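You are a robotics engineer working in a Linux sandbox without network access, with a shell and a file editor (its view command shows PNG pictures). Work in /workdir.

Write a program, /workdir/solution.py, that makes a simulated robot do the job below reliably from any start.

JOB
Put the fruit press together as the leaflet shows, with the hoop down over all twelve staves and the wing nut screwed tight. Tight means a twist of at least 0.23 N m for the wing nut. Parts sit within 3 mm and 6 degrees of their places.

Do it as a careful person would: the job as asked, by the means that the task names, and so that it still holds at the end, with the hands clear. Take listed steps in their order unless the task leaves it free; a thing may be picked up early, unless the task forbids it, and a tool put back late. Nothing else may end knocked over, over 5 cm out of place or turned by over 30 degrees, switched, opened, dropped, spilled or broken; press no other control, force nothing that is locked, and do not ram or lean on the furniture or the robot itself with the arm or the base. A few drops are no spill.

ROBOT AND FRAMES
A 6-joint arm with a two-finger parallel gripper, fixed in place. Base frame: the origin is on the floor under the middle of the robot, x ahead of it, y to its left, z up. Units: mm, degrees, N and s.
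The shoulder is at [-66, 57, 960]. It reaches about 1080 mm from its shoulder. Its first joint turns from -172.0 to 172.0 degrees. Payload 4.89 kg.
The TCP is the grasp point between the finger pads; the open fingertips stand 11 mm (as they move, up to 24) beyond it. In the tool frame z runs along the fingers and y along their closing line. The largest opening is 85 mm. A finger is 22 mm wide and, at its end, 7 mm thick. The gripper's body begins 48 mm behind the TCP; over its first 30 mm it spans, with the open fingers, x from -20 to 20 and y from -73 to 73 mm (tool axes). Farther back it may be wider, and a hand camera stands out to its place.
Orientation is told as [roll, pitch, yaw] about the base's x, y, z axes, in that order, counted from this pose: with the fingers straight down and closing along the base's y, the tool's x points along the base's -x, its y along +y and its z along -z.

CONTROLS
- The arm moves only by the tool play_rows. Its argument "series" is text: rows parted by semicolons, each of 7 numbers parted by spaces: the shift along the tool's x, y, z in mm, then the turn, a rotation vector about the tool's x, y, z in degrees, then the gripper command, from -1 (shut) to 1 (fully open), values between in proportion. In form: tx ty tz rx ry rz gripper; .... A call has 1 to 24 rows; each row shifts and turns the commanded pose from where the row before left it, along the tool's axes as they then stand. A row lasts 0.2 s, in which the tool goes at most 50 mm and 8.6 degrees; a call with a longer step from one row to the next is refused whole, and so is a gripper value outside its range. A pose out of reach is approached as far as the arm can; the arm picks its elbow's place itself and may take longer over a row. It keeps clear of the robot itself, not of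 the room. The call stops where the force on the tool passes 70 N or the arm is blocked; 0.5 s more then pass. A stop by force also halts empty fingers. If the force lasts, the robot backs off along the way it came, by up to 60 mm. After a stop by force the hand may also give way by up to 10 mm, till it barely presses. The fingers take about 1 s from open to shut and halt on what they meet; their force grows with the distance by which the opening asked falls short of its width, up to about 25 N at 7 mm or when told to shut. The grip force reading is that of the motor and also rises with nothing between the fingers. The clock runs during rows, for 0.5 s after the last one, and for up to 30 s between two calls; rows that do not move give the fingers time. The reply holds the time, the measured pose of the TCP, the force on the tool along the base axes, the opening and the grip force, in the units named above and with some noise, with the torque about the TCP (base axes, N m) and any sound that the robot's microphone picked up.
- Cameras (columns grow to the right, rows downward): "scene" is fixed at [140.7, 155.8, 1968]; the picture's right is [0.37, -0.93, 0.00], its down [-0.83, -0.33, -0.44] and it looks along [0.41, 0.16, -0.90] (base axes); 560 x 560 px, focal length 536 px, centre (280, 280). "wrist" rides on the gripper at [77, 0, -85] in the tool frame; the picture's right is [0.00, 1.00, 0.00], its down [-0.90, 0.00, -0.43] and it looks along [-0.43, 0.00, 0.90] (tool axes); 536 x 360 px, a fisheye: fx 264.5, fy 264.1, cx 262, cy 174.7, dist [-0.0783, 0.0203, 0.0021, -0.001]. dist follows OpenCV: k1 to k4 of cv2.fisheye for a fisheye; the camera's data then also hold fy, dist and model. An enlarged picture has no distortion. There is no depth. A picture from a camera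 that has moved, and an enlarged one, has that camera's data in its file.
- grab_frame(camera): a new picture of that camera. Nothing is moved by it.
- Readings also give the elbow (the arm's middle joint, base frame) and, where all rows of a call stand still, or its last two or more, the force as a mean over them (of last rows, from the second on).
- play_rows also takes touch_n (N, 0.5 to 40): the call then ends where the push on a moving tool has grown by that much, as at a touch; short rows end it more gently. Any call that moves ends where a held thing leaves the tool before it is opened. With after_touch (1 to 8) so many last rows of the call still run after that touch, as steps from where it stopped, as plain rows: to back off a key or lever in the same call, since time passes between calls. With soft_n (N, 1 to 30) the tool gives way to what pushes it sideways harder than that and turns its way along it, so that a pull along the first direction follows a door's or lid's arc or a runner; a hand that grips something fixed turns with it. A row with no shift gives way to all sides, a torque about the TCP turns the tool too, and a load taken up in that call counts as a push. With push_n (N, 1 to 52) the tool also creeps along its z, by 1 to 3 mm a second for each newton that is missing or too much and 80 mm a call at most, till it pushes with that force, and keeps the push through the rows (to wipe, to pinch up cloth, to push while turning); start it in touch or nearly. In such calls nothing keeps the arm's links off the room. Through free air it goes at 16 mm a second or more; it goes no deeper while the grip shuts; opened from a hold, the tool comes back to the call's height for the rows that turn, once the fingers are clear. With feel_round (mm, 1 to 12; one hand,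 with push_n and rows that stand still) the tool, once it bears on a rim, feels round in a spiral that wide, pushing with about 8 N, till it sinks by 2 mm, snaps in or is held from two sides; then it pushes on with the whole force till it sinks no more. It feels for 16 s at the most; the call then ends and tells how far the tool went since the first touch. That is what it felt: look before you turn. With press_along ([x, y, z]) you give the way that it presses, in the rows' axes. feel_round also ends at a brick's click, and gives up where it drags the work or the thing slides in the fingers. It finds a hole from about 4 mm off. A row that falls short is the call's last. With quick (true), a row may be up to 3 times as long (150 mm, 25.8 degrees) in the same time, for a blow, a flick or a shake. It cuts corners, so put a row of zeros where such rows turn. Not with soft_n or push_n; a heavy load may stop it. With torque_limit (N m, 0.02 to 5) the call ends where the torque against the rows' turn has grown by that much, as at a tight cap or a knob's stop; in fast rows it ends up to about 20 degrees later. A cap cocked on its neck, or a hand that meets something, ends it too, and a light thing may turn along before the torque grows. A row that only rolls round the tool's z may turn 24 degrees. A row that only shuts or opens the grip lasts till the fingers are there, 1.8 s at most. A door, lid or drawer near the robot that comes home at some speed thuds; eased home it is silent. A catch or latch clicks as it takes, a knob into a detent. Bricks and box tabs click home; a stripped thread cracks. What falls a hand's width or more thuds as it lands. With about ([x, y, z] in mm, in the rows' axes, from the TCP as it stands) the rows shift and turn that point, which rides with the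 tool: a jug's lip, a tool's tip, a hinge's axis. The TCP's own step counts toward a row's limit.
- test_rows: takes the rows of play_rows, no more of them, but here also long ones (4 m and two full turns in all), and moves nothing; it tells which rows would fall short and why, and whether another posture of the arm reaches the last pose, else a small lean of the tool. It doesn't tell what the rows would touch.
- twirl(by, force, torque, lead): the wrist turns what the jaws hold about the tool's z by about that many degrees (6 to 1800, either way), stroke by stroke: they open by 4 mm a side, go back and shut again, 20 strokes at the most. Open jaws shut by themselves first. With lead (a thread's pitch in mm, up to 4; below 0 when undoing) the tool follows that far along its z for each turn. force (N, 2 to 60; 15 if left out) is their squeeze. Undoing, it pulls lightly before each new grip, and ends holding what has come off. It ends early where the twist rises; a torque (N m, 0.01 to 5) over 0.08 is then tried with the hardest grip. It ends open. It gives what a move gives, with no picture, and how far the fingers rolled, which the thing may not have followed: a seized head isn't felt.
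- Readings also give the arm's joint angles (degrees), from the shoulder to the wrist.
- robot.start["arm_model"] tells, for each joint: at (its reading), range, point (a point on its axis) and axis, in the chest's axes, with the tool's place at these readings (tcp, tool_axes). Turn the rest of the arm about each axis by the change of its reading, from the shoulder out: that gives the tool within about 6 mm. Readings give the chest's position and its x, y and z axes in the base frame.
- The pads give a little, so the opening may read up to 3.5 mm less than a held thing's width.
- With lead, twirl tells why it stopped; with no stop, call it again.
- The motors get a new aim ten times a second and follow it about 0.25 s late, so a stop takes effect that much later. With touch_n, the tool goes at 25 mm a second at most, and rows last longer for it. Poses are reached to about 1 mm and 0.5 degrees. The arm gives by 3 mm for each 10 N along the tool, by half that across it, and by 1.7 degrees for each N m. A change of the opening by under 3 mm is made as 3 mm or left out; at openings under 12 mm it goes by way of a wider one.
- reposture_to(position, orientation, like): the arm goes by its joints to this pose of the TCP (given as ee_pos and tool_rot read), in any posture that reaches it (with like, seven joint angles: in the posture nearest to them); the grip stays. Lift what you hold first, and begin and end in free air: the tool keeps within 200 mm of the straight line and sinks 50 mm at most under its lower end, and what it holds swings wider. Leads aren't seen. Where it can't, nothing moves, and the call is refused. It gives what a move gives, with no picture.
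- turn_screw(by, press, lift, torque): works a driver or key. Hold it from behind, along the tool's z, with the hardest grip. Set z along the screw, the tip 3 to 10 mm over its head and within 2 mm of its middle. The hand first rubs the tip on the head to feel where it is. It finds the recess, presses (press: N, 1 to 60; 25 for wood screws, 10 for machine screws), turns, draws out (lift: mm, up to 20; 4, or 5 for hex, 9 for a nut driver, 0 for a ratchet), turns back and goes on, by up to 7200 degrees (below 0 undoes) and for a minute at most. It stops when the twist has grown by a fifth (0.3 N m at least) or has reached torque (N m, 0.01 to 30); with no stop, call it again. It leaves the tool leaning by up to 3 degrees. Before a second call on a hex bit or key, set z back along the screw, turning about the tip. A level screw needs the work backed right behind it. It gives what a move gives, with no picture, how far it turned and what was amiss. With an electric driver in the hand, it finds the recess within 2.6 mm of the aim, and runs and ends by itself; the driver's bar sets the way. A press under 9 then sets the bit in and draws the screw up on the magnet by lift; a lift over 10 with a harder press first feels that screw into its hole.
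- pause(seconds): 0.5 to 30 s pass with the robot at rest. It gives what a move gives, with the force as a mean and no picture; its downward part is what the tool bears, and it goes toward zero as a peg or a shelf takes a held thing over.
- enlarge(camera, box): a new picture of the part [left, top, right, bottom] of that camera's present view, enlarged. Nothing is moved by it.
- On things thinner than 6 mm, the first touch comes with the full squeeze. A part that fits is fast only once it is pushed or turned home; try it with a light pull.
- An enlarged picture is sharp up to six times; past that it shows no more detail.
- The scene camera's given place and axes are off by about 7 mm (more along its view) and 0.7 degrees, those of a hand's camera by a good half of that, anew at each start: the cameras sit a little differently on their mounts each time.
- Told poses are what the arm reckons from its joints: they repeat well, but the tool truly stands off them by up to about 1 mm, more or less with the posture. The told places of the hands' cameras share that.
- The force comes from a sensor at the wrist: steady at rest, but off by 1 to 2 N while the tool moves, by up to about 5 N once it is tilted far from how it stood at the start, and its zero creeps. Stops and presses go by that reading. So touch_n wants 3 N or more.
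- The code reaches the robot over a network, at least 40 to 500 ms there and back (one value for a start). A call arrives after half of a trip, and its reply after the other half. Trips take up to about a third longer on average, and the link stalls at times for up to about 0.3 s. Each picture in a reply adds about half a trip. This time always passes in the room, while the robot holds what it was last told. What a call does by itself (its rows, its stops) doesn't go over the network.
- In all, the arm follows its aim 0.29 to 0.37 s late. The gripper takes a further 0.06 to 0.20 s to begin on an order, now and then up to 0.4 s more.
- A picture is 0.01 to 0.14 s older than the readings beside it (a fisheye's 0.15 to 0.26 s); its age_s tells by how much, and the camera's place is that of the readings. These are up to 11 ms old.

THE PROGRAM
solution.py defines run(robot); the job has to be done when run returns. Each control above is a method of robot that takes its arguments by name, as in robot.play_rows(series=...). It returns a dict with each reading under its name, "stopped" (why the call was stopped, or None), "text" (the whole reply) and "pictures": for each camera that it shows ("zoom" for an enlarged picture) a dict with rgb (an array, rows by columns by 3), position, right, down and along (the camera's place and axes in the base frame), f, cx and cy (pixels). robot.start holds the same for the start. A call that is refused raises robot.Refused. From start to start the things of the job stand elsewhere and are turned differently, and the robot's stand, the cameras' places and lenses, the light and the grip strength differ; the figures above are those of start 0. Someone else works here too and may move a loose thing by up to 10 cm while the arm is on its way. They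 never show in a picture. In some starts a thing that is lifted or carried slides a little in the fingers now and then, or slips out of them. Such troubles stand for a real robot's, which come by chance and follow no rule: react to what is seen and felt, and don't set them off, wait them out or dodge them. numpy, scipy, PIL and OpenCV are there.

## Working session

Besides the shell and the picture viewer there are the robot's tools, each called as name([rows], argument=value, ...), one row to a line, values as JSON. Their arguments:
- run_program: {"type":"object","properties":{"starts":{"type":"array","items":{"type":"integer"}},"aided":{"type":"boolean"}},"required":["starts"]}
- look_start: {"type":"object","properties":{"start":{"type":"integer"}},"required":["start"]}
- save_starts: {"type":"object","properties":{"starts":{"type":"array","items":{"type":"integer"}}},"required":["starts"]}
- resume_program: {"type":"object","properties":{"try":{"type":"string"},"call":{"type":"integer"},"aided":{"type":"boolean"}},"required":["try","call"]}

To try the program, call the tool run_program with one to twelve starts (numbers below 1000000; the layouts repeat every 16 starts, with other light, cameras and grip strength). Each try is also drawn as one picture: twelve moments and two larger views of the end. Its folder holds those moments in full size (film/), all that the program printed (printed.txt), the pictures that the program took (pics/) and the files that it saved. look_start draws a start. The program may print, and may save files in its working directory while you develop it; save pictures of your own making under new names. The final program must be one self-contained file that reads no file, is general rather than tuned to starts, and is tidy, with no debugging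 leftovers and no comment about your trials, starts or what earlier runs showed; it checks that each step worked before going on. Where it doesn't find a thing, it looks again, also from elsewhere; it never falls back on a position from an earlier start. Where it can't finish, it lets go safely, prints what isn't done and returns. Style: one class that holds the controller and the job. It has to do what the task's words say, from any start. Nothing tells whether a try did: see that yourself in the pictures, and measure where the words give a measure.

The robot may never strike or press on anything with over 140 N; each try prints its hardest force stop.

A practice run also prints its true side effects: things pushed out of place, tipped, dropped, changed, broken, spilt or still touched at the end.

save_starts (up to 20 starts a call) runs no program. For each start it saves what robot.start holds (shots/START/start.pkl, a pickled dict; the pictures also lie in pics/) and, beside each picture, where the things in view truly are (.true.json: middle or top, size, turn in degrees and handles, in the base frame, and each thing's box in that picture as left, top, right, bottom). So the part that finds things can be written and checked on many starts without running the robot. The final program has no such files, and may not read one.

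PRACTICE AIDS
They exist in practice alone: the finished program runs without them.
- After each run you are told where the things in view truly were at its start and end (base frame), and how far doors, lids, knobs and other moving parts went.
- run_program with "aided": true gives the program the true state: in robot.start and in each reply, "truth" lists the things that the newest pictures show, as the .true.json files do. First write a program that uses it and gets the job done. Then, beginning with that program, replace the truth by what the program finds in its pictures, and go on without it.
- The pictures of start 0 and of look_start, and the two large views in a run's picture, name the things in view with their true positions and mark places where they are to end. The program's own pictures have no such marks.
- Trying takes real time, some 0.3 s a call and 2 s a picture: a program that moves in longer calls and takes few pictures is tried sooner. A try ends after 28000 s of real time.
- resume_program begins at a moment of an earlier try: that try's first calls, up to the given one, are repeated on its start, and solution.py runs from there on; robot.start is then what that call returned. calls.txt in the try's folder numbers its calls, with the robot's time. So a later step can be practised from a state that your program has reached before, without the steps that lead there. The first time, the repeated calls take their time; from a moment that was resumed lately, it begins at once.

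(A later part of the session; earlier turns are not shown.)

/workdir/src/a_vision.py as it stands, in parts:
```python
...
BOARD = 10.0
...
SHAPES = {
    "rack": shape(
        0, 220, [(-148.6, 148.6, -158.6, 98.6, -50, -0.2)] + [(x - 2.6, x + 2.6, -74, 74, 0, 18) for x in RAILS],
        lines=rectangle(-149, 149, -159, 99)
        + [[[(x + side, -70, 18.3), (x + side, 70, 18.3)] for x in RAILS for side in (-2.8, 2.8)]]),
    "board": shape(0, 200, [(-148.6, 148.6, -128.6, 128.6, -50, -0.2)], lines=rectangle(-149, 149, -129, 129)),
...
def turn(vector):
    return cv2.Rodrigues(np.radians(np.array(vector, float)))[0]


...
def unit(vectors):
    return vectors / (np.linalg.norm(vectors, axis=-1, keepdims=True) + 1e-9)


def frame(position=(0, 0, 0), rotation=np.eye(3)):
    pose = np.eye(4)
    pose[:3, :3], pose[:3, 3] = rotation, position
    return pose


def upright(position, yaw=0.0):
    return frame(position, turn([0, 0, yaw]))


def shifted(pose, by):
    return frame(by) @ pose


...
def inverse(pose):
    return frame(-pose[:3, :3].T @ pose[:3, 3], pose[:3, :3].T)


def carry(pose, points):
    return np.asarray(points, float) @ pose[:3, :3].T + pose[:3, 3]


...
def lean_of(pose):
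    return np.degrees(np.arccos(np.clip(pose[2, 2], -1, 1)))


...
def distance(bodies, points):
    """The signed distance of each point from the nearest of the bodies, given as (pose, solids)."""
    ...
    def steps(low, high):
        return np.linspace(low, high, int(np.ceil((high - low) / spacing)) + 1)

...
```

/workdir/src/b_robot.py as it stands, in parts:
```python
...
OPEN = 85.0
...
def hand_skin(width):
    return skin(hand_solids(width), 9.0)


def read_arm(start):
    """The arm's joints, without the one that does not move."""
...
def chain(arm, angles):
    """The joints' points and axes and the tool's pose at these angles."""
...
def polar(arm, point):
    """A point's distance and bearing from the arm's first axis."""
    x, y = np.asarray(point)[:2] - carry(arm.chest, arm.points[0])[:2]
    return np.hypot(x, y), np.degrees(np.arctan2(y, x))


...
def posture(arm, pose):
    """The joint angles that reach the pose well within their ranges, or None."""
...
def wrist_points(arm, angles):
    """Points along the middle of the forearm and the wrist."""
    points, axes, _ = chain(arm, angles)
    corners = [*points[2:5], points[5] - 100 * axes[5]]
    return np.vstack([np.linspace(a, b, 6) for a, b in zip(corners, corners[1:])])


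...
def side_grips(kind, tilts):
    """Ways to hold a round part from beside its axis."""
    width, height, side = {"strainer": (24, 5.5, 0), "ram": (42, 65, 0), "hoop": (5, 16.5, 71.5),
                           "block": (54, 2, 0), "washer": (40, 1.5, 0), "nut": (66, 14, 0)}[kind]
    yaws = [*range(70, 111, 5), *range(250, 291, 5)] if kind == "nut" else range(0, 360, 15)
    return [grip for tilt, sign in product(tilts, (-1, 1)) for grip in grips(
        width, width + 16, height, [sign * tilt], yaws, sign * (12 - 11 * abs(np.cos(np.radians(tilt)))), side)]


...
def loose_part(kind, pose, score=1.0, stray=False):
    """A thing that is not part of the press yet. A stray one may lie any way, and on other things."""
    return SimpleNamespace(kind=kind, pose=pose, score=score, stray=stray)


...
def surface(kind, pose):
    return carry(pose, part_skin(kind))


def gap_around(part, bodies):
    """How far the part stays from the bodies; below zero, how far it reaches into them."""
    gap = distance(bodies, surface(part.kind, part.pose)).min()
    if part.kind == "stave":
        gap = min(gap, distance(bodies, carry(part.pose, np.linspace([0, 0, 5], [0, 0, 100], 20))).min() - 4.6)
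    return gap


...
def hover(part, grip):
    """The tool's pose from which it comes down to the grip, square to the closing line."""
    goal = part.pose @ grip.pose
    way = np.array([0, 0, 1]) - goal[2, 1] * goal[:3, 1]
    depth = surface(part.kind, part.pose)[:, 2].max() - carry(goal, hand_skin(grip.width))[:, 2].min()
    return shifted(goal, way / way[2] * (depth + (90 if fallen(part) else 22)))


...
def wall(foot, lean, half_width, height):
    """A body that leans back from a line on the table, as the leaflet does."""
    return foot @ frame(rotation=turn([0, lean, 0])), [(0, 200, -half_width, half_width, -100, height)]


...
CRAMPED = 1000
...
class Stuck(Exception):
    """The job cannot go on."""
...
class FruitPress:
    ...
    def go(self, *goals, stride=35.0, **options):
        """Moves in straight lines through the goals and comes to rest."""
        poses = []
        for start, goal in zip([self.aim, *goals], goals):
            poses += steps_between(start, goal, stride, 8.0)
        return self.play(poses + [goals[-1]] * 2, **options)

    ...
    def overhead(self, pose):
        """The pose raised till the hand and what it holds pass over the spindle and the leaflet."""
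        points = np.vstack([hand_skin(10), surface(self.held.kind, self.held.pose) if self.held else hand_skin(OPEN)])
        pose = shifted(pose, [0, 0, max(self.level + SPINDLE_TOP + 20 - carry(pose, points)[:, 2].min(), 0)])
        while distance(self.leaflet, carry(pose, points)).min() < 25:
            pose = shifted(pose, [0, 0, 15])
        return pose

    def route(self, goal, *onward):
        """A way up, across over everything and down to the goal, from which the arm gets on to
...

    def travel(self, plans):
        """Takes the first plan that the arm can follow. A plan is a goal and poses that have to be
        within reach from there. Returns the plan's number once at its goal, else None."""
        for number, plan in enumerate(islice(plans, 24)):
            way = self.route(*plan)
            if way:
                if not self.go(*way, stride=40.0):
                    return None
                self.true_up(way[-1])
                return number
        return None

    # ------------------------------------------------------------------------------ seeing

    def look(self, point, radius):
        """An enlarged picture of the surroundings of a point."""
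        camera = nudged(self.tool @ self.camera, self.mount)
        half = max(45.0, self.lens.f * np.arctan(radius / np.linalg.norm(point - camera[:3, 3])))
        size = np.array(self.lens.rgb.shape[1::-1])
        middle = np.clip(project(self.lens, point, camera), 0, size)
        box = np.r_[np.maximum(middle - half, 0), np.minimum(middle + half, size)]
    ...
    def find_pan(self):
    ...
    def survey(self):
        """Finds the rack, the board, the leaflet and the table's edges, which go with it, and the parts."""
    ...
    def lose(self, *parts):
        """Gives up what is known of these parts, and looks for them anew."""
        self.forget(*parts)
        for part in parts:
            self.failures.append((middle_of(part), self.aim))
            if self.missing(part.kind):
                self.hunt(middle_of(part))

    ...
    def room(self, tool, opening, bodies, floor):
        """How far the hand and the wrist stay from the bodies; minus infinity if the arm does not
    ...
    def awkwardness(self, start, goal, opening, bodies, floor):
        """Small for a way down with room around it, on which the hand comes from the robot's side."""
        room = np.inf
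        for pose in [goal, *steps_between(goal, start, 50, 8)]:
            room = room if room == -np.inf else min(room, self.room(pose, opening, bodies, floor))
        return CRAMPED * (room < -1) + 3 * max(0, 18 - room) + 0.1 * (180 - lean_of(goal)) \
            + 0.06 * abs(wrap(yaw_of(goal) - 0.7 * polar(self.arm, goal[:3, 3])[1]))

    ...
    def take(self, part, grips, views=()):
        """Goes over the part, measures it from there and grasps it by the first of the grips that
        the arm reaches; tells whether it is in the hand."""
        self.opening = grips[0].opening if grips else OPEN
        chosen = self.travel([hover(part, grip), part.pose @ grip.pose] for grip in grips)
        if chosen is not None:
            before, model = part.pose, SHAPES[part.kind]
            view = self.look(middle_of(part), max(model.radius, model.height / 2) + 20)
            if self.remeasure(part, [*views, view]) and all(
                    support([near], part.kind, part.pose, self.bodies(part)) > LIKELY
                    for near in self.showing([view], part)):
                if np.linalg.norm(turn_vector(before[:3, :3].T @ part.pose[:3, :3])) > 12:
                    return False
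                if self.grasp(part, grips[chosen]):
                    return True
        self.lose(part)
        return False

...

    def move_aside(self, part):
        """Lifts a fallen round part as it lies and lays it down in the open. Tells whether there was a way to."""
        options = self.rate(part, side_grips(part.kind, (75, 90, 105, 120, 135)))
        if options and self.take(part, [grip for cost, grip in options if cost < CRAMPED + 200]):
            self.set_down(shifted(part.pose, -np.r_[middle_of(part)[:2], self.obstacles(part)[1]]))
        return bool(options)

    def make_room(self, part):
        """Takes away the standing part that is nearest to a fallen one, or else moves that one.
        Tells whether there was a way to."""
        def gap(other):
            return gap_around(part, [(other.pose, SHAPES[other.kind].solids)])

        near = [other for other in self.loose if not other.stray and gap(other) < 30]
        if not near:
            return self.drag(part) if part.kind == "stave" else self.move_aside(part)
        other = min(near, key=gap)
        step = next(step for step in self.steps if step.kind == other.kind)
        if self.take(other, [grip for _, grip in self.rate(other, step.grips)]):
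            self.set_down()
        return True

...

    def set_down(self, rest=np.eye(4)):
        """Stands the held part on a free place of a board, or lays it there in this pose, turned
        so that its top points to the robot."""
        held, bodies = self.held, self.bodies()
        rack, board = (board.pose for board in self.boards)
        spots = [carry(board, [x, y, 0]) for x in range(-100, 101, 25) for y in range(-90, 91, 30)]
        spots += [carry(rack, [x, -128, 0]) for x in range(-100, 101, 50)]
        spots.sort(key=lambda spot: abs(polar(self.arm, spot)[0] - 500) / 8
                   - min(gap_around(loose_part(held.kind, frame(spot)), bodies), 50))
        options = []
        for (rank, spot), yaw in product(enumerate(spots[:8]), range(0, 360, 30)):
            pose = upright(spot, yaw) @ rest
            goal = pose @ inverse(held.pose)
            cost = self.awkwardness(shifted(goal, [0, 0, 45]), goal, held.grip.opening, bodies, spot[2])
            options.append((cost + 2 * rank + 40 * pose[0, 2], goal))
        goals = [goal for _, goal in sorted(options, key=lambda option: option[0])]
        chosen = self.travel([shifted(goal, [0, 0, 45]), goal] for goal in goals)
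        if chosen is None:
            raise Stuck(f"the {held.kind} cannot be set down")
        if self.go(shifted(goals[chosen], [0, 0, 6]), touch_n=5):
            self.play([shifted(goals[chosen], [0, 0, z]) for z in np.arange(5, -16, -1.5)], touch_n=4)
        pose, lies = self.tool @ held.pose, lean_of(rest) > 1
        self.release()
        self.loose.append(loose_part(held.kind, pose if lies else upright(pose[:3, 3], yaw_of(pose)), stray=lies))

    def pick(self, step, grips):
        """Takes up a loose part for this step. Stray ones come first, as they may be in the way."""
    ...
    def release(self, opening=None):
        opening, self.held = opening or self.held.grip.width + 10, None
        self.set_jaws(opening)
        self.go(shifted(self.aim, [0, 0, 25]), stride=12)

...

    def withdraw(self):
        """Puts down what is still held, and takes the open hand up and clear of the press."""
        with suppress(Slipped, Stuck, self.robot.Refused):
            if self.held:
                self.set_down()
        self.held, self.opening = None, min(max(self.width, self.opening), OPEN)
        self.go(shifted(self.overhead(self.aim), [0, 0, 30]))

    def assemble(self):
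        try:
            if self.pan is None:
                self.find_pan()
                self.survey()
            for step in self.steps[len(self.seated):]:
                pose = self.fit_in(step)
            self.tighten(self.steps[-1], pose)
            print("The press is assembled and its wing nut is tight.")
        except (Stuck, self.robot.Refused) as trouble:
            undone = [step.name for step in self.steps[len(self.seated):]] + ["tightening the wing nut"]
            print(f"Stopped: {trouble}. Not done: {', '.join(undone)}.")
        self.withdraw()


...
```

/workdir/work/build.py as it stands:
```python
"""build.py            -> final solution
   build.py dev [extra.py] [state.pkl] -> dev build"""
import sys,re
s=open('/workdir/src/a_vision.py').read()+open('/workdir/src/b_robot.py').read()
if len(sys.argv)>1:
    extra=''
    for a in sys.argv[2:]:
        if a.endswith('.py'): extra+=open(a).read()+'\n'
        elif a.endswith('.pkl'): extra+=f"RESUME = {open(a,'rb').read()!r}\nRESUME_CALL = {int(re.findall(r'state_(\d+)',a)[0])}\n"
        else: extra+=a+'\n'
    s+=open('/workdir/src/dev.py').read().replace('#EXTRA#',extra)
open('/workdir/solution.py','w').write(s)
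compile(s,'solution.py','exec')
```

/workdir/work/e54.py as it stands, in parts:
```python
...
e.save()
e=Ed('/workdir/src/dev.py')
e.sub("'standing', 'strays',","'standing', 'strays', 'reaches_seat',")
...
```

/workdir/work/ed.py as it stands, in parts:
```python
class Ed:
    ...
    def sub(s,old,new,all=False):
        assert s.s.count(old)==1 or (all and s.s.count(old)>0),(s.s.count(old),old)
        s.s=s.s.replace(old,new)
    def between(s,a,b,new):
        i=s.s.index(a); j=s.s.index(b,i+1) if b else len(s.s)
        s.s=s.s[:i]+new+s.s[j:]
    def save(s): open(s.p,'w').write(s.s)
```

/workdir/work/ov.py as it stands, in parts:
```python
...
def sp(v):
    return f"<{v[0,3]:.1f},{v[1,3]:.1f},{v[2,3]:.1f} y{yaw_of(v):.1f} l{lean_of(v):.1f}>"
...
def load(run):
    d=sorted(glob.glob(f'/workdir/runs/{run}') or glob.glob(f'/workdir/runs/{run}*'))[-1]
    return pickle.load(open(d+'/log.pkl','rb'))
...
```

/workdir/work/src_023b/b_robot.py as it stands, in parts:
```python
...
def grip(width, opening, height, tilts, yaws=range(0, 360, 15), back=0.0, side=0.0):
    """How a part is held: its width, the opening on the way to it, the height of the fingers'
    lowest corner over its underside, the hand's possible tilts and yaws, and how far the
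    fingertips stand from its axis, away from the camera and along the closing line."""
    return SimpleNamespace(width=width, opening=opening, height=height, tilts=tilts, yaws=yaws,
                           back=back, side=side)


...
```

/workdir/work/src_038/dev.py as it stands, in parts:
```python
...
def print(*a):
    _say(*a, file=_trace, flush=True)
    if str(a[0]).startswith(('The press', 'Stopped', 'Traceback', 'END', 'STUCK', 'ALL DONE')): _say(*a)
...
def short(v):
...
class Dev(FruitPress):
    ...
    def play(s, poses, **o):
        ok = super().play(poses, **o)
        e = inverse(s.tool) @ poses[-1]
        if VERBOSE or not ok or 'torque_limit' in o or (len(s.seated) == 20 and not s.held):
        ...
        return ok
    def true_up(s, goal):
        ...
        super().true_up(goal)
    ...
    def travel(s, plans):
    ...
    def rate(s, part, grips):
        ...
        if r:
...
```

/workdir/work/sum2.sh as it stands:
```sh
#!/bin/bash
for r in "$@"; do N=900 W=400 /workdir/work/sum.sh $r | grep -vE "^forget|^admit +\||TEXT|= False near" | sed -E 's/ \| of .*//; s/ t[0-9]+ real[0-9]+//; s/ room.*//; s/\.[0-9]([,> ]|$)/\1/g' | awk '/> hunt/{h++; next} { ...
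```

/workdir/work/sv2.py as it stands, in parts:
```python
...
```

```bash
cd /workdir && cat src/dev.py; grep -n "202 play_rows" runs/039_start435/trace.txt | cut -c1-900
```

```text
# ======================================================================= DEV ONLY
import pickle, time, traceback
_say = print
_trace = open('trace.txt', 'w')
def print(*a):
    _say(*a, file=_trace, flush=True)
    if str(a[0]).startswith(('The press', 'Stopped', 'Traceback', 'END', 'STUCK', 'ALL DONE')): _say(*a)
np.set_printoptions(suppress=True, precision=1, linewidth=200)


def short(v):
    if isinstance(v, np.ndarray) and v.shape == (4, 4):
        lean = lean_of(v)
        return f"<{v[0,3]:.1f},{v[1,3]:.1f},{v[2,3]:.1f} y{yaw_of(v):.1f} l{min(lean,180-lean):.1f}>"
    if isinstance(v, SimpleNamespace):
        if hasattr(v, 'rgb'): return f"view{getattr(v,'n','')}"
        if hasattr(v, 'name'): return v.name
        if hasattr(v, 'kind'): return f"{v.kind}{short(v.pose)}" + (f"s{v.score:.2f}" if hasattr(v, 'score') else '')
        return 'ns'
    if isinstance(v, (float, np.floating)): return f"{v:.2f}"
    if isinstance(v, (list, tuple)):
        return '[' + ','.join(short(x) for x in v[:6]) + (',..' if len(v) > 6 else '') + ']'
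    return str(v)[:60]


class Spy:
    def __init__(s, robot): s.r = robot; s.start = robot.start; s.Refused = robot.Refused; s.n = 0; s.last = robot.start; s.t = 0
    def __getattr__(s, name):
        def call(**kw):
            s.n += 1
            r = getattr(s.r, name)(**kw); s.last = r; s.t = r.get('time', s.t)
            if any(w in r['text'] for w in ('sound', 'hear', 'thud', 'click', 'crack', 'left the')): print('      TEXT', [l for l in r['text'].split('\n') if any(w in l for w in ('sound', 'hear', 'thud', 'click', 'crack', 'left the'))])
            if name == 'test_rows' and 'would fall short' in r: print('      SHORT', r['text'][:110])
            if name == 'play_rows' and any(w in r['text'] for w in ('out of reach', 'leant')): print('      REACH', [l[:150] for l in r['text'].split('\n') if 'reach' in l or 'leant' in l])
            if (r.get('stopped') and 'as much as was asked' not in r['stopped']) or name in ('twirl',):
                print(f"      #{s.n} {name} stopped={str(r.get('stopped')).replace('the force on the tool changed by as much as was asked','TOUCH').split('; the commanded pose now')[0]}", {k: v for k, v in r.items() if not k.startswith('stopped') and k not in ('stopped','text','time','ee_pos','tool_rot','force','moment','gripper_width','gripper_force','joint angles','elbow','pictures','chest position','chest axes','truth',"joints allow a turn about the tool's z of")})
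            return r
        return call


class Dev(FruitPress):
    def __init__(s, robot):
        s.depth = 0; s.log = []; s.t0 = time.time()
        super().__init__(Spy(robot))
    def play(s, poses, **o):
        ok = super().play(poses, **o)
        e = inverse(s.tool) @ poses[-1]
        if VERBOSE or not ok or 'torque_limit' in o or (len(s.seated) == 20 and not s.held):
            print('  ' * s.depth + f"#{s.robot.n} t{s.robot.t:.0f} play{ {k: v for k, v in o.items() if k != 'press_along'} } n{len(poses)} ok={ok} {short(s.tool)} err{s.tool[:3,3]-poses[-1][:3,3]}{turn_vector(e[:3,:3])} F{s.force} M[{s.moment[0]:.2f} {s.moment[1]:.2f} {s.moment[2]:.2f}] w{s.width}")
        return ok
    def true_up(s, goal):
        n, m = s.robot.n, inverse(s.tool) @ goal
        super().true_up(goal)
        if s.robot.n > n: print('  ' * s.depth + f'#{n} trued {m[:3,3]} {turn_vector(m[:3,:3])} -> {(inverse(s.tool) @ goal)[:3,3]}')
    def travel(s, plans):
        r = super().travel(plans)
        if r != 0: print('  ' * s.depth + f'#{s.robot.n} travel = {r}')
        s.j1 = min(getattr(s, 'j1', 99), s.angles[0])
        return r
    def rate(s, part, grips):
        t = time.time(); r = super().rate(part, grips)
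        if r:
            g = r[0][1]
            print('  ' * s.depth + f'#{s.robot.n} rate {short(part)} n{len(r)} cost {r[0][0]:.0f} w{g.width} o{g.opening} {short(part.pose @ g.pose)} room {s.room(part.pose @ g.pose, g.opening, *s.obstacles(part)):.1f} {time.time()-t:.1f}s')
        else: print('  ' * s.depth + f'#{s.robot.n} rate {short(part)} NONE')
        return r
    def remeasure(s, part, views):
        before = part.pose; r = super().remeasure(part, views)
        if not r or part.stray or not hasattr(views[-1], 'spot'): print('  ' * s.depth + f"remeasure {part.kind} {short(before)} -> {short(part.pose)} = {r} near {support(views[-1:], part.kind, part.pose, s.bodies(part)):.2f} view{views[-1].n}")
        return r
    def admit(s, parts, least):
        n = len(s.loose); super().admit(parts, least)
        print('  ' * s.depth + '  admit', ' '.join(short(p) for p in s.loose[n:]), '| of', [parts[0].kind, 'stray' if parts[0].stray else 'up', least] if parts else '', [round(p.score, 2) for p in sorted(parts, key=lambda p: -p.score)[:5]] if n else '')
    def forget(s, *parts):
        if parts and not s.held: print('  ' * s.depth + '  forget', ' '.join(short(p) for p in parts))
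        super().forget(*parts)
    def look(s, point, radius):
        v = super().look(point, radius); v.n = len(s.log)
        ok, jpg = cv2.imencode('.jpg', v.rgb, [cv2.IMWRITE_JPEG_QUALITY, 97, cv2.IMWRITE_JPEG_SAMPLING_FACTOR, cv2.IMWRITE_JPEG_SAMPLING_FACTOR_444])
        s.log.append(dict(png=jpg, told=v.told, f=v.f, centre=v.centre, tool=s.tool, width=s.width, mount=s.mount.copy(), point=point, call=s.robot.n, pan=s.pan, held=s.held and (s.held.kind, s.held.pose), nseated=len(s.seated), loose=[(p.kind, p.pose) for p in s.loose], boards=[b.pose for b in s.boards]))
        return v
    def state(s):
        st = {k: v for k, v in s.__dict__.items() if k not in ('robot', 'log', 'lens', 'depth', 't0', 'steps')}
        st['seated'] = [0] * len(s.seated)
        return st


def traced_method(name):
    inner = getattr(FruitPress, name)
    def method(s, *a, **k):
        if name in CHECKPOINTS:
            pickle.dump(s.state(), open(f'state_{s.robot.n:04d}.pkl', 'wb'))
        if name in HEADS: print('  ' * s.depth + f"#{s.robot.n} t{s.robot.t:.0f} real{time.time()-s.t0:.0f} > {name}({','.join(short(x) for x in a)})")
        s.depth += 1; before = s.held and s.held.pose; n0 = len(LAST)
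        try: r = inner(s, *a, **k)
        finally: s.depth -= 1
        print('  ' * s.depth + f"#{s.robot.n} {name}({','.join(short(x) for x in a[:3])}) = {short(r)}" + (f"  pan{short(s.pan)} mount{np.round(s.mount,2).tolist()}" if name == 'calibrate' else '') + (f"  pan{short(s.pan)} s{short(LAST[n0:])}" if name == 'track_pan' else '') + (f" s{short(LAST[n0:])} moved{short(inverse(before) @ s.held.pose)}{turn_vector((inverse(before) @ s.held.pose)[:3,:3])} w{s.width}" if name == 'measure_held' and s.held else '') + (f" gap{s.rise(a[0], s.tool @ s.held.pose):.1f}" if name == 'lower' and s.held else '') + (f" s{max(LAST[-{'nut':18,'stave':1}.get(a[0].kind,2):]):.2f} rel{short(inverse(s.pan @ a[0].seat) @ r.pose)}" if name == 'locate' and r is not None else '') + (f" Mz{s.moment[2]:.2f} {short(s.tool)}" if name in ('twist', 'spin') else '') + (f" w{s.width}" if name == 'grasp' else ''))
        return r
    return method


LAST = [0]
_refine = refine
def refine(*a, **k):
    r = _refine(*a, **k); LAST.append(r[0])
    return r
VERBOSE = False
CHECKPOINTS = ('fit_in', 'place', 'tighten')
HEADS = ('fit_in', 'tighten', 'hunt', 'set_down')
QUIET = ('note', 'play', 'go', 'set_jaws', 'within_reach', 'overhead', 'travel', 'look', 'vantages', 'route', 'view_of', 'bodies', 'press_bodies', 'refit', 'room', 'survey', 'seat_of', 'over_seat', 'gap', 'hiding_pan', 'awkwardness', 'measure_pan', 'obstacles', 'rate', 'remeasure', 'admit', 'forget', 'missing', 'refuted', 'search', 'standing', 'strays', 'reaches_seat', 'release', 'rise', 'roll', 'assemble', 'slabs', 'rests', 'showing', 'known', 'failed_on', 'sweep', 'lose', 'take', 'true_up')
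for _name, _f in list(vars(FruitPress).items()):
    if callable(_f) and not _name.startswith('_') and _name not in QUIET:
        setattr(Dev, _name, traced_method(_name))
RESUME = None
MAIN = lambda d: d.assemble()
#EXTRA#


def run(robot):
    if RESUME is not None:
        st = pickle.loads(RESUME)
        d = Dev.__new__(Dev); d.depth = 0; d.log = []; d.t0 = time.time(); d.__dict__.update(st)
        d.robot = Spy(robot); d.robot.n = RESUME_CALL
        d.lens = make_view(robot.grab_frame(camera='wrist')['pictures']['wrist']); d.robot.n += 1
        d.steps = leaflet(); d.seated = d.steps[:len(d.seated)]
    else:
        d = Dev(robot)
    try:
        MAIN(d)
    except Exception:
        print(traceback.format_exc())
    finally:
        print('END real', time.time() - d.t0, 'sim', d.robot.t, 'calls', d.robot.n, 'pics', len(d.log), 'min j1', getattr(d, 'j1', None))
        pickle.dump(d.log, open('log.pkl', 'wb'))
109:      #202 play_rows stopped=stopped in row 5: the arm was blocked (forearm on something outside); the commanded pose is now the measured one {'the forearm leant on something, up to 70 N': '', 'hardest press of base, trunk or arm so far': '66 N', 'stops so far': 1}
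```

```bash
cd /workdir/work && cat > fa.py <<'E'
from ov import *
st=pickle.load(open('/workdir/shots/3/start.pkl','rb')) if glob.glob('/workdir/shots/3/start.pkl') else None
arm=read_arm(st)
L=load('039_start435')
l=[l for l in L if l['call']<=202][-1]
print(l['call'],sp(l['tool']),sp(l['pan']))
tool=l['tool'].copy(); tool[:3,3]=[509.4,193.2,938.6]
a=posture(arm,tool); print(a)
P,A,T=chain(arm,a); print(P); print(A)
w=wrist_points(arm,a); print(w)
for k,p in l['loose']:
    print(k,sp(p),distance([(p,SHAPES[k].solids)],w).min().round(1))
print('pan',distance([(l['pan'],SHAPES['pan'].solids)],w).round(0))
for b in l['boards']: print(sp(b))
rack=l['boards'][0]
print('leaflet',distance([wall(rack @ frame([147, -301, -BOARD]), 30, 211, 300)],w).round(0))
E
python fa.py; cd ..; ls runs/039_start435/film | head -20
```

```text
200 <511.7,188.5,1047.6 y-143.6 l134.2> <466.9,349.6,899.1 y-179.9 l0.0>
[ -9.4   1.1 147.2 182.4  57.4 145.6]
[[  60.1    0.   960.1]
 [  82.7  136.2  960.1]
 [  69.6    5.5 1385. ]
 [ 272.6  -28.2 1051.3]
 [ 293.4   97.  1051.3]
 [ 430.6  128.8 1037.6]]
[[ 0.   0.   1. ]
 [ 0.2  1.   0. ]
 [ 0.2  1.  -0. ]
 [-0.2 -1.   0. ]
 [-0.8  0.1 -0.6]
 [ 0.6  0.5 -0.7]]
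[[  69.6    5.5 1385. ]
 [ 110.2   -1.3 1318.2]
 [ 150.8   -8.  1251.5]
 [ 191.4  -14.7 1184.8]
 [ 232.   -21.5 1118. ]
 [ 272.6  -28.2 1051.3]
 [ 272.6  -28.2 1051.3]
 [ 276.8   -3.2 1051.3]
 [ 281.    21.9 1051.3]
 [ 285.1   46.9 1051.3]
 [ 289.3   72.  1051.3]
 [ 293.4   97.  1051.3]
 [ 293.4   97.  1051.3]
 [ 309.8   94.3 1062.5]
 [ 326.1   91.6 1073.8]
 [ 342.5   88.9 1085. ]
 [ 358.8   86.2 1096.2]
 [ 375.2   83.4 1107.4]]
stave <365.8,597.2,908.9 y90.1 l0.0> 493.7
stave <365.7,654.2,908.9 y90.1 l0.0> 550.1
stave <365.6,711.2,908.9 y90.1 l0.0> 606.6
stave <426.0,597.9,908.3 y89.8 l0.0> 506.0
stave <425.7,654.3,908.9 y90.1 l0.0> 560.7
stave <425.6,711.3,908.9 y90.1 l0.0> 616.2
stave <486.2,597.9,908.4 y89.7 l0.0> 520.5
stave <486.0,655.0,908.6 y89.9 l0.0> 575.2
stave <485.6,711.3,908.9 y90.1 l0.0> 629.5
stave <545.8,597.8,908.3 y90.6 l0.0> 536.9
stave <546.0,654.9,908.5 y89.7 l0.0> 590.6
stave <545.6,711.4,908.9 y90.1 l0.0> 644.2
hoop <523.7,29.1,908.8 y-0.0 l0.0> 189.0
washer <310.1,691.1,908.9 y-0.0 l0.0> 589.4
ram <339.0,-25.1,908.7 y-0.0 l0.0> 69.2
block <481.1,525.2,909.0 y-0.0 l0.0> 457.2
strainer <344.0,162.2,908.8 y-0.0 l0.0> 142.2
block <356.3,526.8,909.2 y90.0 l0.0> 425.8
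block <444.5,108.3,908.6 y-0.0 l0.0> 173.9
nut <500.2,188.4,921.4 y38.8 l89.3> 237.0
pan [586. 535. 479. 424. 375. 338. 338. 315. 292. 270. 248. 227. 227. 226. 227. 229. 232. 237.]
<456.2,654.7,908.9 y0.0 l0.0>
<455.7,76.4,908.9 y-0.1 l0.0>
leaflet [719. 653. 588. 524. 461. 401. 401. 388. 375. 365. 355. 348. 348. 340. 332. 324. 316. 308.]
00_0s.png
01_37s.png
02_117s.png
03_185s.png
04_274s.png
05_459s.png
06_685s.png
07_1110s.png
08_1306s.png
09_1561s.png
10_1977s.png
11_2293s.png
```

```bash
cd /workdir/work && python sv2.py 3 400 039_start435:200 039_start435:262 039_start435:285 039_start435:378 039_start435:399 039_start433:62 && sed -n 228,231p ../runs/039_start435/trace.txt | cut -c1-200; python - <<'E'
import pickle
E
grep -n "" ../runs/039_start435/calls.txt | sed -n 376,385p
```

```text
        #375 rate nut<467.4,181.8,933.7 y123.1 l49.9>s0.57 n18 cost 2 w66 o82 <457.8,173.9,933.8 y39.4 l9.0> room 20.6 0.4s
        remeasure nut <467.4,181.8,933.7 y123.1 l49.9> -> <467.1,182.1,934.2 y123.7 l49.9> = True near 0.73 view82
        #383 grasp(nut<467.1,182.1,934.2 y123.7 l49.9>s0.57,ns) = False w82.5
          forget nut<467.1,182.1,934.2 y123.7 l49.9>s0.57
376:376 1097.5 s test_rows
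377:377 1102.1 s play_rows
378:378 1102.3 s enlarge
379:379 1104.1 s play_rows
380:380 1110.3 s play_rows
381:381 1112.5 s play_rows
382:382 1114.4 s play_rows
383:383 1118.0 s play_rows
384:384 1118.3 s test_rows
385:385 1122.4 s play_rows
```

View /workdir/work/v.png

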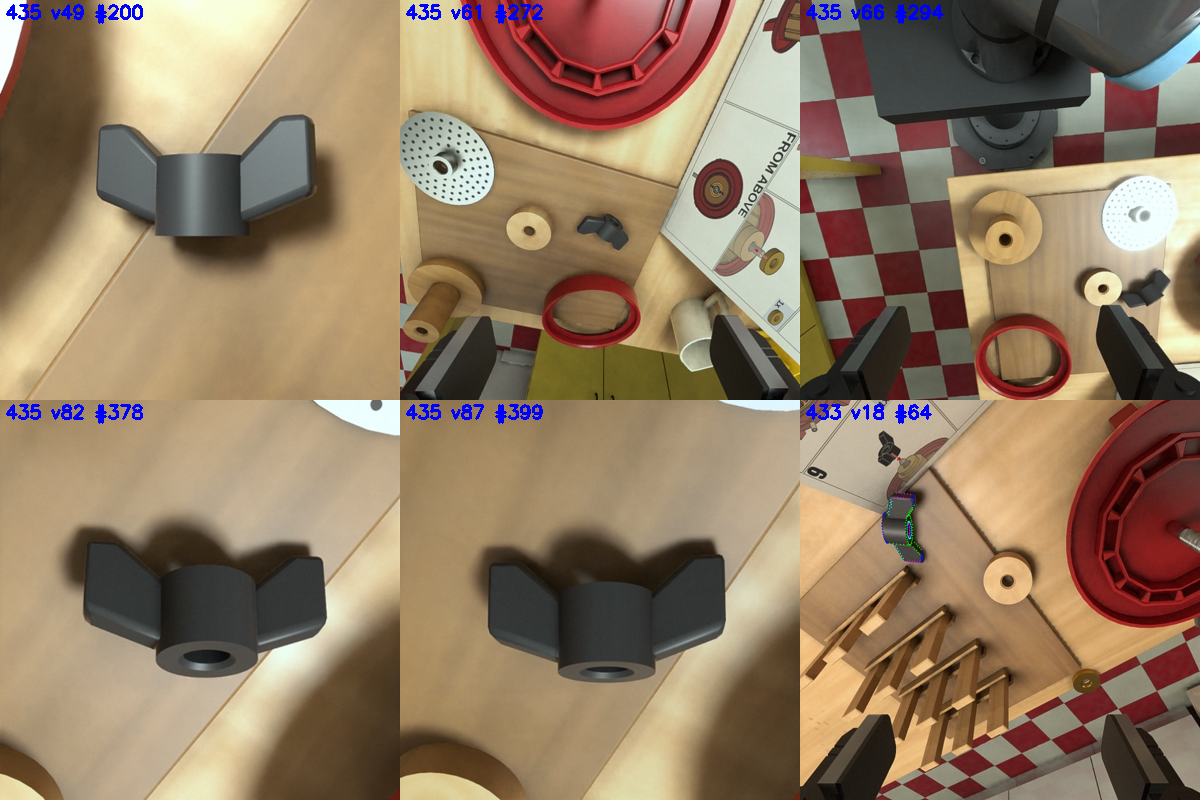

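```bash
cd /workdir/work && cat ed.py && python - <<'E'
from ed import Ed
e=Ed('../src/b_robot.py') if False else Ed()
e.sub('''    corners = [*points[2:5], points[5] - 100 * axes[5]]
''','''    corners = [points[2], points[3] + 22 * unit(points[3] - points[2]), points[4], points[5] - 100 * axes[5]]
''')
e.sub('"nut": (66, 14, 0)}[kind]','"nut": (68, 14, 0)}[kind]')
e.save()
E
cat > main_f.py <<'E'
# lays the nut on its side again and again, to practise standing it up
def MAIN(d):
    d.find_pan(); d.survey()
    st = d.steps[-1]
    for n in range(4):
        try:
            d.pick(st, st.grips); d.set_down()
            d.pick(st, side_grips('nut', (45,)))
            tilt = 1 if (inverse(d.held.pose))[1, 2] > 0 else -1
            rest = frame([0, 0, 14], turn([-90 * tilt, 0, 0]))
            d.set_down(rest); print(f'#{d.robot.n} DROP', short(d.tool), short(d.loose[-1]))
            d.lose(d.loose[-1]); d.failures = []
            d.pick(st, st.grips); d.set_down(); print('ALL DONE', n)
        except Slipped: print('STUCK slipped'); d.spills = [d.tool[:3, 3]]
        except Stuck as e: print('STUCK', e); break
    d.withdraw()
E
cd .. && python work/build.py dev work/main_f.py
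```

```text
class Ed:
    def __init__(s,p='/workdir/src/b_robot.py'): s.p=p; s.s=open(p).read()
    def sub(s,old,new,all=False):
        assert s.s.count(old)==1 or (all and s.s.count(old)>0),(s.s.count(old),old)
        s.s=s.s.replace(old,new)
    def between(s,a,b,new):
        i=s.s.index(a); j=s.s.index(b,i+1) if b else len(s.s)
        s.s=s.s[:i]+new+s.s[j:]
    def save(s): open(s.p,'w').write(s.s)
```

run_program(starts=[432,435,437], aided=true)

```text
start 432: the program ran to its end; ended at 162 s after 76 calls; force stops 1, the hardest at 117 N; side effects: none; picture: runs/040_start432/film.png
truly, at the start (base frame, mm): fruit press pan middle [609.0, 256.0, 1008.0], turned -96.0 degrees; beech stave middle [515.0, 612.0, 962.0], turned -90.0 degrees; beech stave middle [515.0, 555.0, 962.0], turned -90.0 degrees; beech stave middle [515.0, 498.0, 962.0], turned -90.0 degrees; beech stave middle [575.0, 612.0, 962.0], turned -90.0 degrees; beech stave middle [575.0, 555.0, 962.0], turned -90.0 degrees; beech stave middle [575.0, 498.0, 962.0], turned -90.0 degrees; beech stave middle [635.0, 612.0, 962.0], turned -90.0 degrees; beech stave middle [635.0, 555.0, 962.0], turned -90.0 degrees; beech stave middle [635.0, 498.0, 962.0], turned -90.0 degrees; beech stave middle [695.0, 612.0, 962.0], turned -90.0 degrees; beech stave middle [695.0, 555.0, 962.0], turned -90.0 degrees; beech stave middle [695.0, 498.0, 962.0], turned -90.0 degrees; strainer disc middle [478.0, 55.0, 919.0], turned -85.0 degrees; pressing ram middle [517.0, -93.0, 955.0], turned -90.0 degrees; basket hoop middle [673.0, -71.0, 924.0], turned -90.0 degrees
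truly, at the end (base frame, mm): fruit press pan middle [609.0, 252.0, 1008.0], turned -95.0 degrees; beech stave middle [515.0, 612.0, 962.0], turned -90.0 degrees; beech stave middle [515.0, 555.0, 962.0], turned -90.0 degrees; beech stave middle [515.0, 498.0, 962.0], turned -90.0 degrees; beech stave middle [575.0, 612.0, 962.0], turned -90.0 degrees; beech stave middle [575.0, 555.0, 962.0], turned -90.0 degrees; beech stave middle [575.0, 498.0, 962.0], turned -90.0 degrees; beech stave middle [635.0, 612.0, 962.0], turned -90.0 degrees; beech stave middle [635.0, 555.0, 962.0], turned -90.0 degrees; beech stave middle [635.0, 498.0, 962.0], turned -90.0 degrees; beech stave middle [695.0, 612.0, 962.0], turned -90.0 degrees; beech stave middle [695.0, 555.0, 962.0], turned -90.0 degrees; beech stave middle [695.0, 498.0, 962.0], turned -90.0 degrees; strainer disc middle [478.0, 55.0, 919.0], turned -85.0 degrees; pressing ram middle [517.0, -93.0, 955.0], turned -90.0 degrees; basket hoop middle [673.0, -71.0, 924.0], turned -90.0 degrees
STUCK the nut cannot be set down
END real 258.87506079673767 sim 162.0 calls 76 pics 17 min j1 -30.8

start 435: the program ran to its end; ended at 179 s after 78 calls; force stops 1, the hardest at 70 N; side effects: none; picture: runs/040_start435/film.png
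truly, at the start (base frame, mm): fruit press pan middle [455.0, 350.0, 1008.0], turned -90.0 degrees; beech stave middle [365.0, 712.0, 962.0], turned -90.0 degrees; beech stave middle [365.0, 655.0, 962.0], turned -90.0 degrees; beech stave middle [365.0, 598.0, 962.0], turned -90.0 degrees; beech stave middle [425.0, 712.0, 962.0], turned -90.0 degrees; beech stave middle [425.0, 655.0, 962.0], turned -90.0 degrees; beech stave middle [425.0, 598.0, 962.0], turned -90.0 degrees; beech stave middle [485.0, 712.0, 962.0], turned -90.0 degrees; beech stave middle [485.0, 655.0, 962.0], turned -90.0 degrees; beech stave middle [485.0, 598.0, 962.0], turned -90.0 degrees; beech stave middle [545.0, 712.0, 962.0], turned -90.0 degrees; beech stave middle [545.0, 655.0, 962.0], turned -90.0 degrees; beech stave middle [545.0, 598.0, 962.0], turned -90.0 degrees; strainer disc middle [343.0, 162.0, 919.0], turned -157.0 degrees; pressing ram middle [338.0, -25.0, 955.0], turned -19.0 degrees; basket hoop middle [523.0, 29.0, 924.0], turned -90.0 degrees
truly, at the end (base frame, mm): fruit press pan middle [455.0, 350.0, 1008.0], turned -90.0 degrees; beech stave middle [364.0, 785.0, 919.0], turned 91.0 degrees; beech stave middle [366.0, 715.0, 943.0], turned -89.0 degrees; beech stave middle [365.0, 653.0, 943.0], turned -89.0 degrees; beech stave middle [425.0, 712.0, 962.0], turned -90.0 degrees; beech stave middle [425.0, 655.0, 962.0], turned -90.0 degrees; beech stave middle [425.0, 598.0, 962.0], turned -90.0 degrees; beech stave middle [485.0, 712.0, 962.0], turned -90.0 degrees; beech stave middle [485.0, 655.0, 962.0], turned -90.0 degrees; beech stave middle [485.0, 598.0, 962.0], turned -90.0 degrees; beech stave middle [545.0, 712.0, 962.0], turned -90.0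 degrees; beech stave middle [545.0, 655.0, 962.0], turned -90.0 degrees; beech stave middle [545.0, 598.0, 962.0], turned -90.0 degrees; pressing ram middle [338.0, -25.0, 955.0], turned -19.0 degrees; basket hoop middle [523.0, 29.0, 924.0], turned -90.0 degrees; round pressing block middle [546.0, 156.0, 919.0], turned 95.0 degrees
STUCK the nut cannot be set down
END real 270.9464340209961 sim 179.3 calls 78 pics 17 min j1 -29.4

start 437: the program ran to its end; ended at 1437 s after 454 calls; force stops 0; side effects: none; picture: runs/040_start437/film.png
truly, at the start (base frame, mm): fruit press pan middle [395.0, 246.0, 1008.0], turned -92.0 degrees; beech stave middle [311.0, 609.0, 962.0], turned -90.0 degrees; beech stave middle [312.0, 552.0, 962.0], turned -90.0 degrees; beech stave middle [312.0, 495.0, 962.0], turned -89.0 degrees; beech stave middle [371.0, 609.0, 962.0], turned -90.0 degrees; beech stave middle [372.0, 552.0, 962.0], turned -89.0 degrees; beech stave middle [372.0, 495.0, 962.0], turned -89.0 degrees; beech stave middle [431.0, 610.0, 962.0], turned -89.0 degrees; beech stave middle [432.0, 553.0, 962.0], turned -89.0 degrees; beech stave middle [432.0, 496.0, 962.0], turned -89.0 degrees; beech stave middle [491.0, 610.0, 962.0], turned -89.0 degrees; beech stave middle [492.0, 553.0, 962.0], turned -89.0 degrees; beech stave middle [492.0, 496.0, 962.0], turned -89.0 degrees; strainer disc middle [319.0, 40.0, 919.0], turned -89.0 degrees; pressing ram middle [296.0, -147.0, 955.0], turned 116.0 degrees; basket hoop middle [476.0, -73.0, 924.0], turned -89.0 degrees
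truly, at the end (base frame, mm): fruit press pan middle [412.0, 246.0, 1008.0], turned -92.0 degrees; beech stave middle [311.0, 609.0, 962.0], turned -90.0 degrees; beech stave middle [312.0, 552.0, 962.0], turned -90.0 degrees; beech stave middle [353.0, 424.0, 962.0], turned -150.0 degrees; beech stave middle [371.0, 609.0, 962.0], turned -90.0 degrees; beech stave middle [372.0, 552.0, 962.0], turned -89.0 degrees; beech stave middle [372.0, 495.0, 962.0], turned -89.0 degrees; beech stave middle [431.0, 610.0, 962.0], turned -89.0 degrees; beech stave middle [432.0, 553.0, 962.0], turned -89.0 degrees; beech stave middle [432.0, 496.0, 962.0], turned -89.0 degrees; beech stave middle [491.0, 610.0, 962.0], turned -89.0 degrees; beech stave middle [492.0, 553.0, 962.0], turned -89.0 degrees; beech stave middle [492.0, 496.0, 962.0], turned -89.0 degrees; strainer disc middle [319.0, 40.0, 919.0], turned -89.0 degrees; pressing ram middle [296.0, -147.0, 955.0], turned 116.0 degrees; basket hoop middle [476.0, -73.0, 924.0], turned -89.0 degrees
STUCK no nut was found
END real 2041.6084706783295 sim 1436.9 calls 454 pics 115 min j1 -40.8
```

```bash
cd /workdir; for s in 432 435 437; do echo == $s; grep -E "DROP|ALL DONE|STUCK|rate nut.*(w68|NONE)|grasp\(|travel = None|left the|leant|move_aside" runs/040_start$s/trace.txt | grep -v "play_rows stopped" | sed -E 's/ \| of .*//; s/\.[0-9]([,> ]|$)/\1/g; s/^ +//' | cut -c1-120 | head -42; done
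```

```text
== 432
#49 grasp(nut<684,428,908 y0 l0>s0.54,ns) = True w27
#60 rate nut<578,5,908 y-59 l0>s1.00 n34 cost 56 w68 o84 <585,7,942 y10 l45> room 1 0.2s
#67 grasp(nut<578,5,908 y-59 l0>s1.00,ns) = True w66
#69 travel = None
STUCK the nut cannot be set down
== 435
#49 grasp(nut<559,504,909 y98 l0>s0.67,ns) = True w27
#60 rate nut<356,526,908 y0 l0>s1.00 n33 cost 13 w68 o84 <354,518,942 y-99 l45> room 24 0.3s
#68 grasp(nut<356,526,909 y0 l0>s1.00,ns) = True w68
#70 travel = None
STUCK the nut cannot be set down
== 437
#50 grasp(nut<517,687,898 y54 l0>s0.70,ns) = True w27
#62 rate nut<333,-61,909 y-60 l0>s1.00 n18 cost 15 w68 o84 <340,-58,942 y19 l45> room 15 0.2s
#69 grasp(nut<333,-61,909 y-60 l0>s1.00,ns) = True w68
REACH ['the wrist leant on something, up to 13 N']
REACH ['the wrist leant on something, up to 20 N']
REACH ['the wrist leant on something, up to 13 N']
#76 DROP <354,387,989 y90 l45> nut<353,421,955 y10 l89>s1.00
#94 rate nut<345,388,925 y161 l43>s0.54 NONE
#94 rate nut<345,388,925 y161 l43>s0.54 n17 cost 48 w68 o84 <343,376,923 y82 l11> room 3 0.6s
#101 grasp(nut<345,388,926 y162 l43>s0.54,ns) = True w67
#107 move_aside(nut<345,388,926 y162 l43>s0.54) = True
#107 rate nut<313,424,936 y102 l43>s1.00 NONE
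#114 grasp(washer<262,443,908 y-0 l0>s0.68,ns) = True w39
#137 rate nut<315,423,933 y100 l49>s0.55 NONE
#137 travel = None
#151 rate nut<315,423,933 y99 l50>s0.55 NONE
#159 grasp(stave<312,492,909 y90 l0>s1.00,ns) = True w10
#178 rate nut<315,423,933 y99 l50>s0.50 NONE
#178 travel = None
#191 rate nut<315,423,932 y100 l51>s0.54 NONE
#198 grasp(stave<354,422,909 y29 l0>s1.00,ns) = True w10
#218 rate nut<315,423,933 y101 l50>s0.52 NONE
#218 travel = None
#232 rate nut<315,423,933 y99 l50>s0.53 NONE
#239 grasp(stave<352,422,909 y29 l0>s1.00,ns) = True w10
STUCK no nut was found
```

```bash
cd /workdir/work && python - <<'E'
from ed import Ed
e=Ed()
e.between('    def travel(self, plans):','    # ------------------------------------------------------------------------------ seeing','''    def travel(self, plans, bodies=()):
        """Takes the first plan that the arm can follow. A plan is a goal and poses that have to be
        within reach from there; close to the bodies, the hand comes down by touch. Returns the
        plan's number once at its goal, else None."""
        for number, plan in enumerate(islice(plans, 24)):
            way = self.route(*plan)
            if not way:
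                continue
            if bodies and self.room(way[-1], self.opening, bodies, self.level) < 3:
                arrived = self.go(*way[:-1], stride=40.0) and self.go(way[-1], touch_n=6)
            else:
                arrived = self.go(*way, stride=40.0)
            if arrived:
                self.true_up(way[-1])
            return number if arrived else None
        return None

''')
e.sub('''        chosen = self.travel([hover(part, grip), part.pose @ grip.pose] for grip in grips)
''','''        chosen = self.travel(([hover(part, grip), part.pose @ grip.pose] for grip in grips), self.bodies(part))
''')
e.between('    def move_aside(self, part):','    def make_room','''    def move_aside(self, part):
        """Lifts a fallen round part and lays it on its side in the open. Tells whether there was a way to."""
        options = self.rate(part, side_grips(part.kind, (75, 90, 105, 120, 135)))
        if options and self.take(part, [grip for cost, grip in options if cost < CRAMPED + 200]):
            back = unit(np.cross(part.pose[:3, 2], [0, 0, 1])) * max(lean_of(part.pose) - 90, 0)
            points = surface(part.kind, frame(rotation=turn(back) @ part.pose[:3, :3]))
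            self.set_down(frame(-np.r_[points[:, :2].mean(0), points[:, 2].min()], turn(back) @ part.pose[:3, :3]))
        return bool(options)

''')
e.between('    def set_down(self, rest=np.eye(4)):','        pose, lies = self.tool @ held.pose','''    def free_places(self, rest):
        """The tool's poses that rest the held part in this pose on a free place of a board, best first.
        A lying part's top is to point to the robot."""
        held, bodies = self.held, self.bodies()
        rack, board = (board.pose for board in self.boards)
        spots = [carry(board, [x, y, 0]) for x in range(-100, 101, 25) for y in range(-90, 91, 30)]
        spots += [carry(rack, [x, -128, 0]) for x in range(-100, 101, 50)]
        gaps = [min(gap_around(loose_part(held.kind, frame(spot)), bodies), 50) for spot in spots]
        ranks = np.argsort([abs(polar(self.arm, spot)[0] - 500) / 8 - gap for spot, gap in zip(spots, gaps)])
        for first in range(0, len(spots), 8):
            options = []
            for (rank, i), yaw in product(enumerate(ranks[first:first + 8]), range(0, 360, 30)):
                pose = upright(spots[i], yaw) @ rest
                goal = pose @ inverse(held.pose)
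                cost = self.awkwardness(shifted(goal, [0, 0, 45]), goal, held.grip.opening, bodies, spots[i][2] - 3)
                if cost < CRAMPED and gap_around(loose_part(held.kind, pose), bodies) > 2:
                    options.append((cost + 2 * rank + 40 * pose[0, 2], goal))
            if options:
                return [goal for _, goal in sorted(options, key=lambda option: option[0])]
        return []

    def set_down(self, rest=np.eye(4)):
        """Stands the held part on a free place, or lays it there in this pose."""
        held, goals = self.held, self.free_places(rest)
        chosen = self.travel([shifted(goal, [0, 0, 45]), goal] for goal in goals)
        if chosen is None:
            raise Stuck(f"the {held.kind} cannot be set down")
        if self.go(shifted(goals[chosen], [0, 0, 6]), touch_n=5):
            self.play([shifted(goals[chosen], [0, 0, z]) for z in np.arange(5, -16, -1.5)], touch_n=4)
''')
e.between('    def withdraw(self):','    def assemble','''    def withdraw(self):
        """Puts down what is still held, and takes the open hand up and clear of the press."""
        with suppress(Slipped, Stuck, self.robot.Refused):
            if self.held:
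                self.set_down()
        with suppress(Slipped):
            if self.held:
                self.go(shifted(self.aim, [0, 0, self.level - self.aim[2, 3]]), touch_n=5)
                self.release()
        self.opening = min(max(self.width, self.opening), OPEN)
        self.go(shifted(self.overhead(self.aim), [0, 0, 30]))

''')
e.save()
e=Ed('/workdir/src/dev.py')
e.sub('''    def travel(s, plans):
        r = super().travel(plans)''','''    def travel(s, plans, *a):
        r = super().travel(plans, *a)''')
e.sub("'take', 'true_up')","'take', 'true_up', 'free_places')")
e.save()
E
python - <<'E'
import sys; sys.path.insert(0,'/workdir/work')
from ov import *
# feasibility of the tip grips for the nut at several leans
for lean in (90,131,180):
    for tilt in (35,45,58,72,75,90,105,120,135):
        ok=[]
        for g in side_grips('nut',(tilt,)):
            R=turn([lean,0,0]); pts=surface('nut',frame(rotation=R)); pose=frame([0,0,-pts[:,2].min()],R)
            goal=pose@g.pose; h=carry(goal,hand_skin(g.opening))[:,2].min()
            if abs(goal[2,1])<0.1 and lean_of(goal)>110: ok.append((round(180-lean_of(goal)),round(h,1),int(goal[2,0]<0)))
        print(lean,tilt,sorted(set(ok)))
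E
```

```text
90 35 [(55, np.float64(-21.4), 1), (55, np.float64(-20.3), 1), (55, np.float64(0.7), 0), (55, np.float64(4.9), 0)]
90 45 [(45, np.float64(1.3), 1), (45, np.float64(1.4), 0), (45, np.float64(2.5), 1), (45, np.float64(5.7), 0)]
90 58 [(32, np.float64(2.2), 0), (32, np.float64(2.2), 1), (32, np.float64(6.5), 0), (32, np.float64(6.5), 1)]
90 72 [(18, np.float64(7.0), 0), (18, np.float64(7.0), 1), (19, np.float64(2.7), 0), (19, np.float64(2.7), 1)]
90 75 [(15, np.float64(7.1), 0), (15, np.float64(7.1), 1), (16, np.float64(2.8), 0), (16, np.float64(2.8), 1)]
90 90 [(0, np.float64(7.3), 0), (5, np.float64(3.0), 0), (5, np.float64(3.0), 1)]
90 105 [(15, np.float64(7.1), 0), (15, np.float64(7.1), 1), (16, np.float64(2.8), 0), (16, np.float64(2.8), 1)]
90 120 [(30, np.float64(2.3), 0), (30, np.float64(2.3), 1), (30, np.float64(6.6), 0), (30, np.float64(6.6), 1)]
90 135 [(45, np.float64(1.3), 1), (45, np.float64(1.4), 0), (45, np.float64(2.5), 1), (45, np.float64(5.7), 0)]
131 35 []
131 45 []
131 58 []
131 72 [(59, np.float64(-38.9), 1), (59, np.float64(-37.8), 1), (59, np.float64(-7.2), 0), (59, np.float64(-4.0), 0)]
131 75 [(56, np.float64(-32.4), 1), (56, np.float64(-31.3), 1), (56, np.float64(-7.2), 0), (56, np.float64(-3.9), 0)]
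131 90 [(41, np.float64(-6.6), 0), (41, np.float64(-6.6), 1), (41, np.float64(-3.3), 0), (41, np.float64(-3.3), 1)]
131 105 [(26, np.float64(-1.0), 0), (26, np.float64(-1.0), 1), (26, np.float64(2.2), 0), (26, np.float64(2.2), 1)]
131 120 [(11, np.float64(8.1), 0), (11, np.float64(8.1), 1), (12, np.float64(4.9), 0), (12, np.float64(4.9), 1)]
131 135 [(4, np.float64(12.4), 0), (4, np.float64(12.4), 1), (5, np.float64(9.2), 0), (5, np.float64(9.2), 1)]
180 35 []
180 45 []
180 58 []
180 72 []
180 75 []
180 90 []
180 105 []
180 120 [(60, np.float64(-35.7), 1), (60, np.float64(-1.1), 0)]
180 135 [(45, np.float64(1.7), 1), (45, np.float64(4.9), 0)]
```

```bash
cd /workdir && python work/build.py dev work/main_f.py && python -c "import solution"
```

```text
(no output)
```

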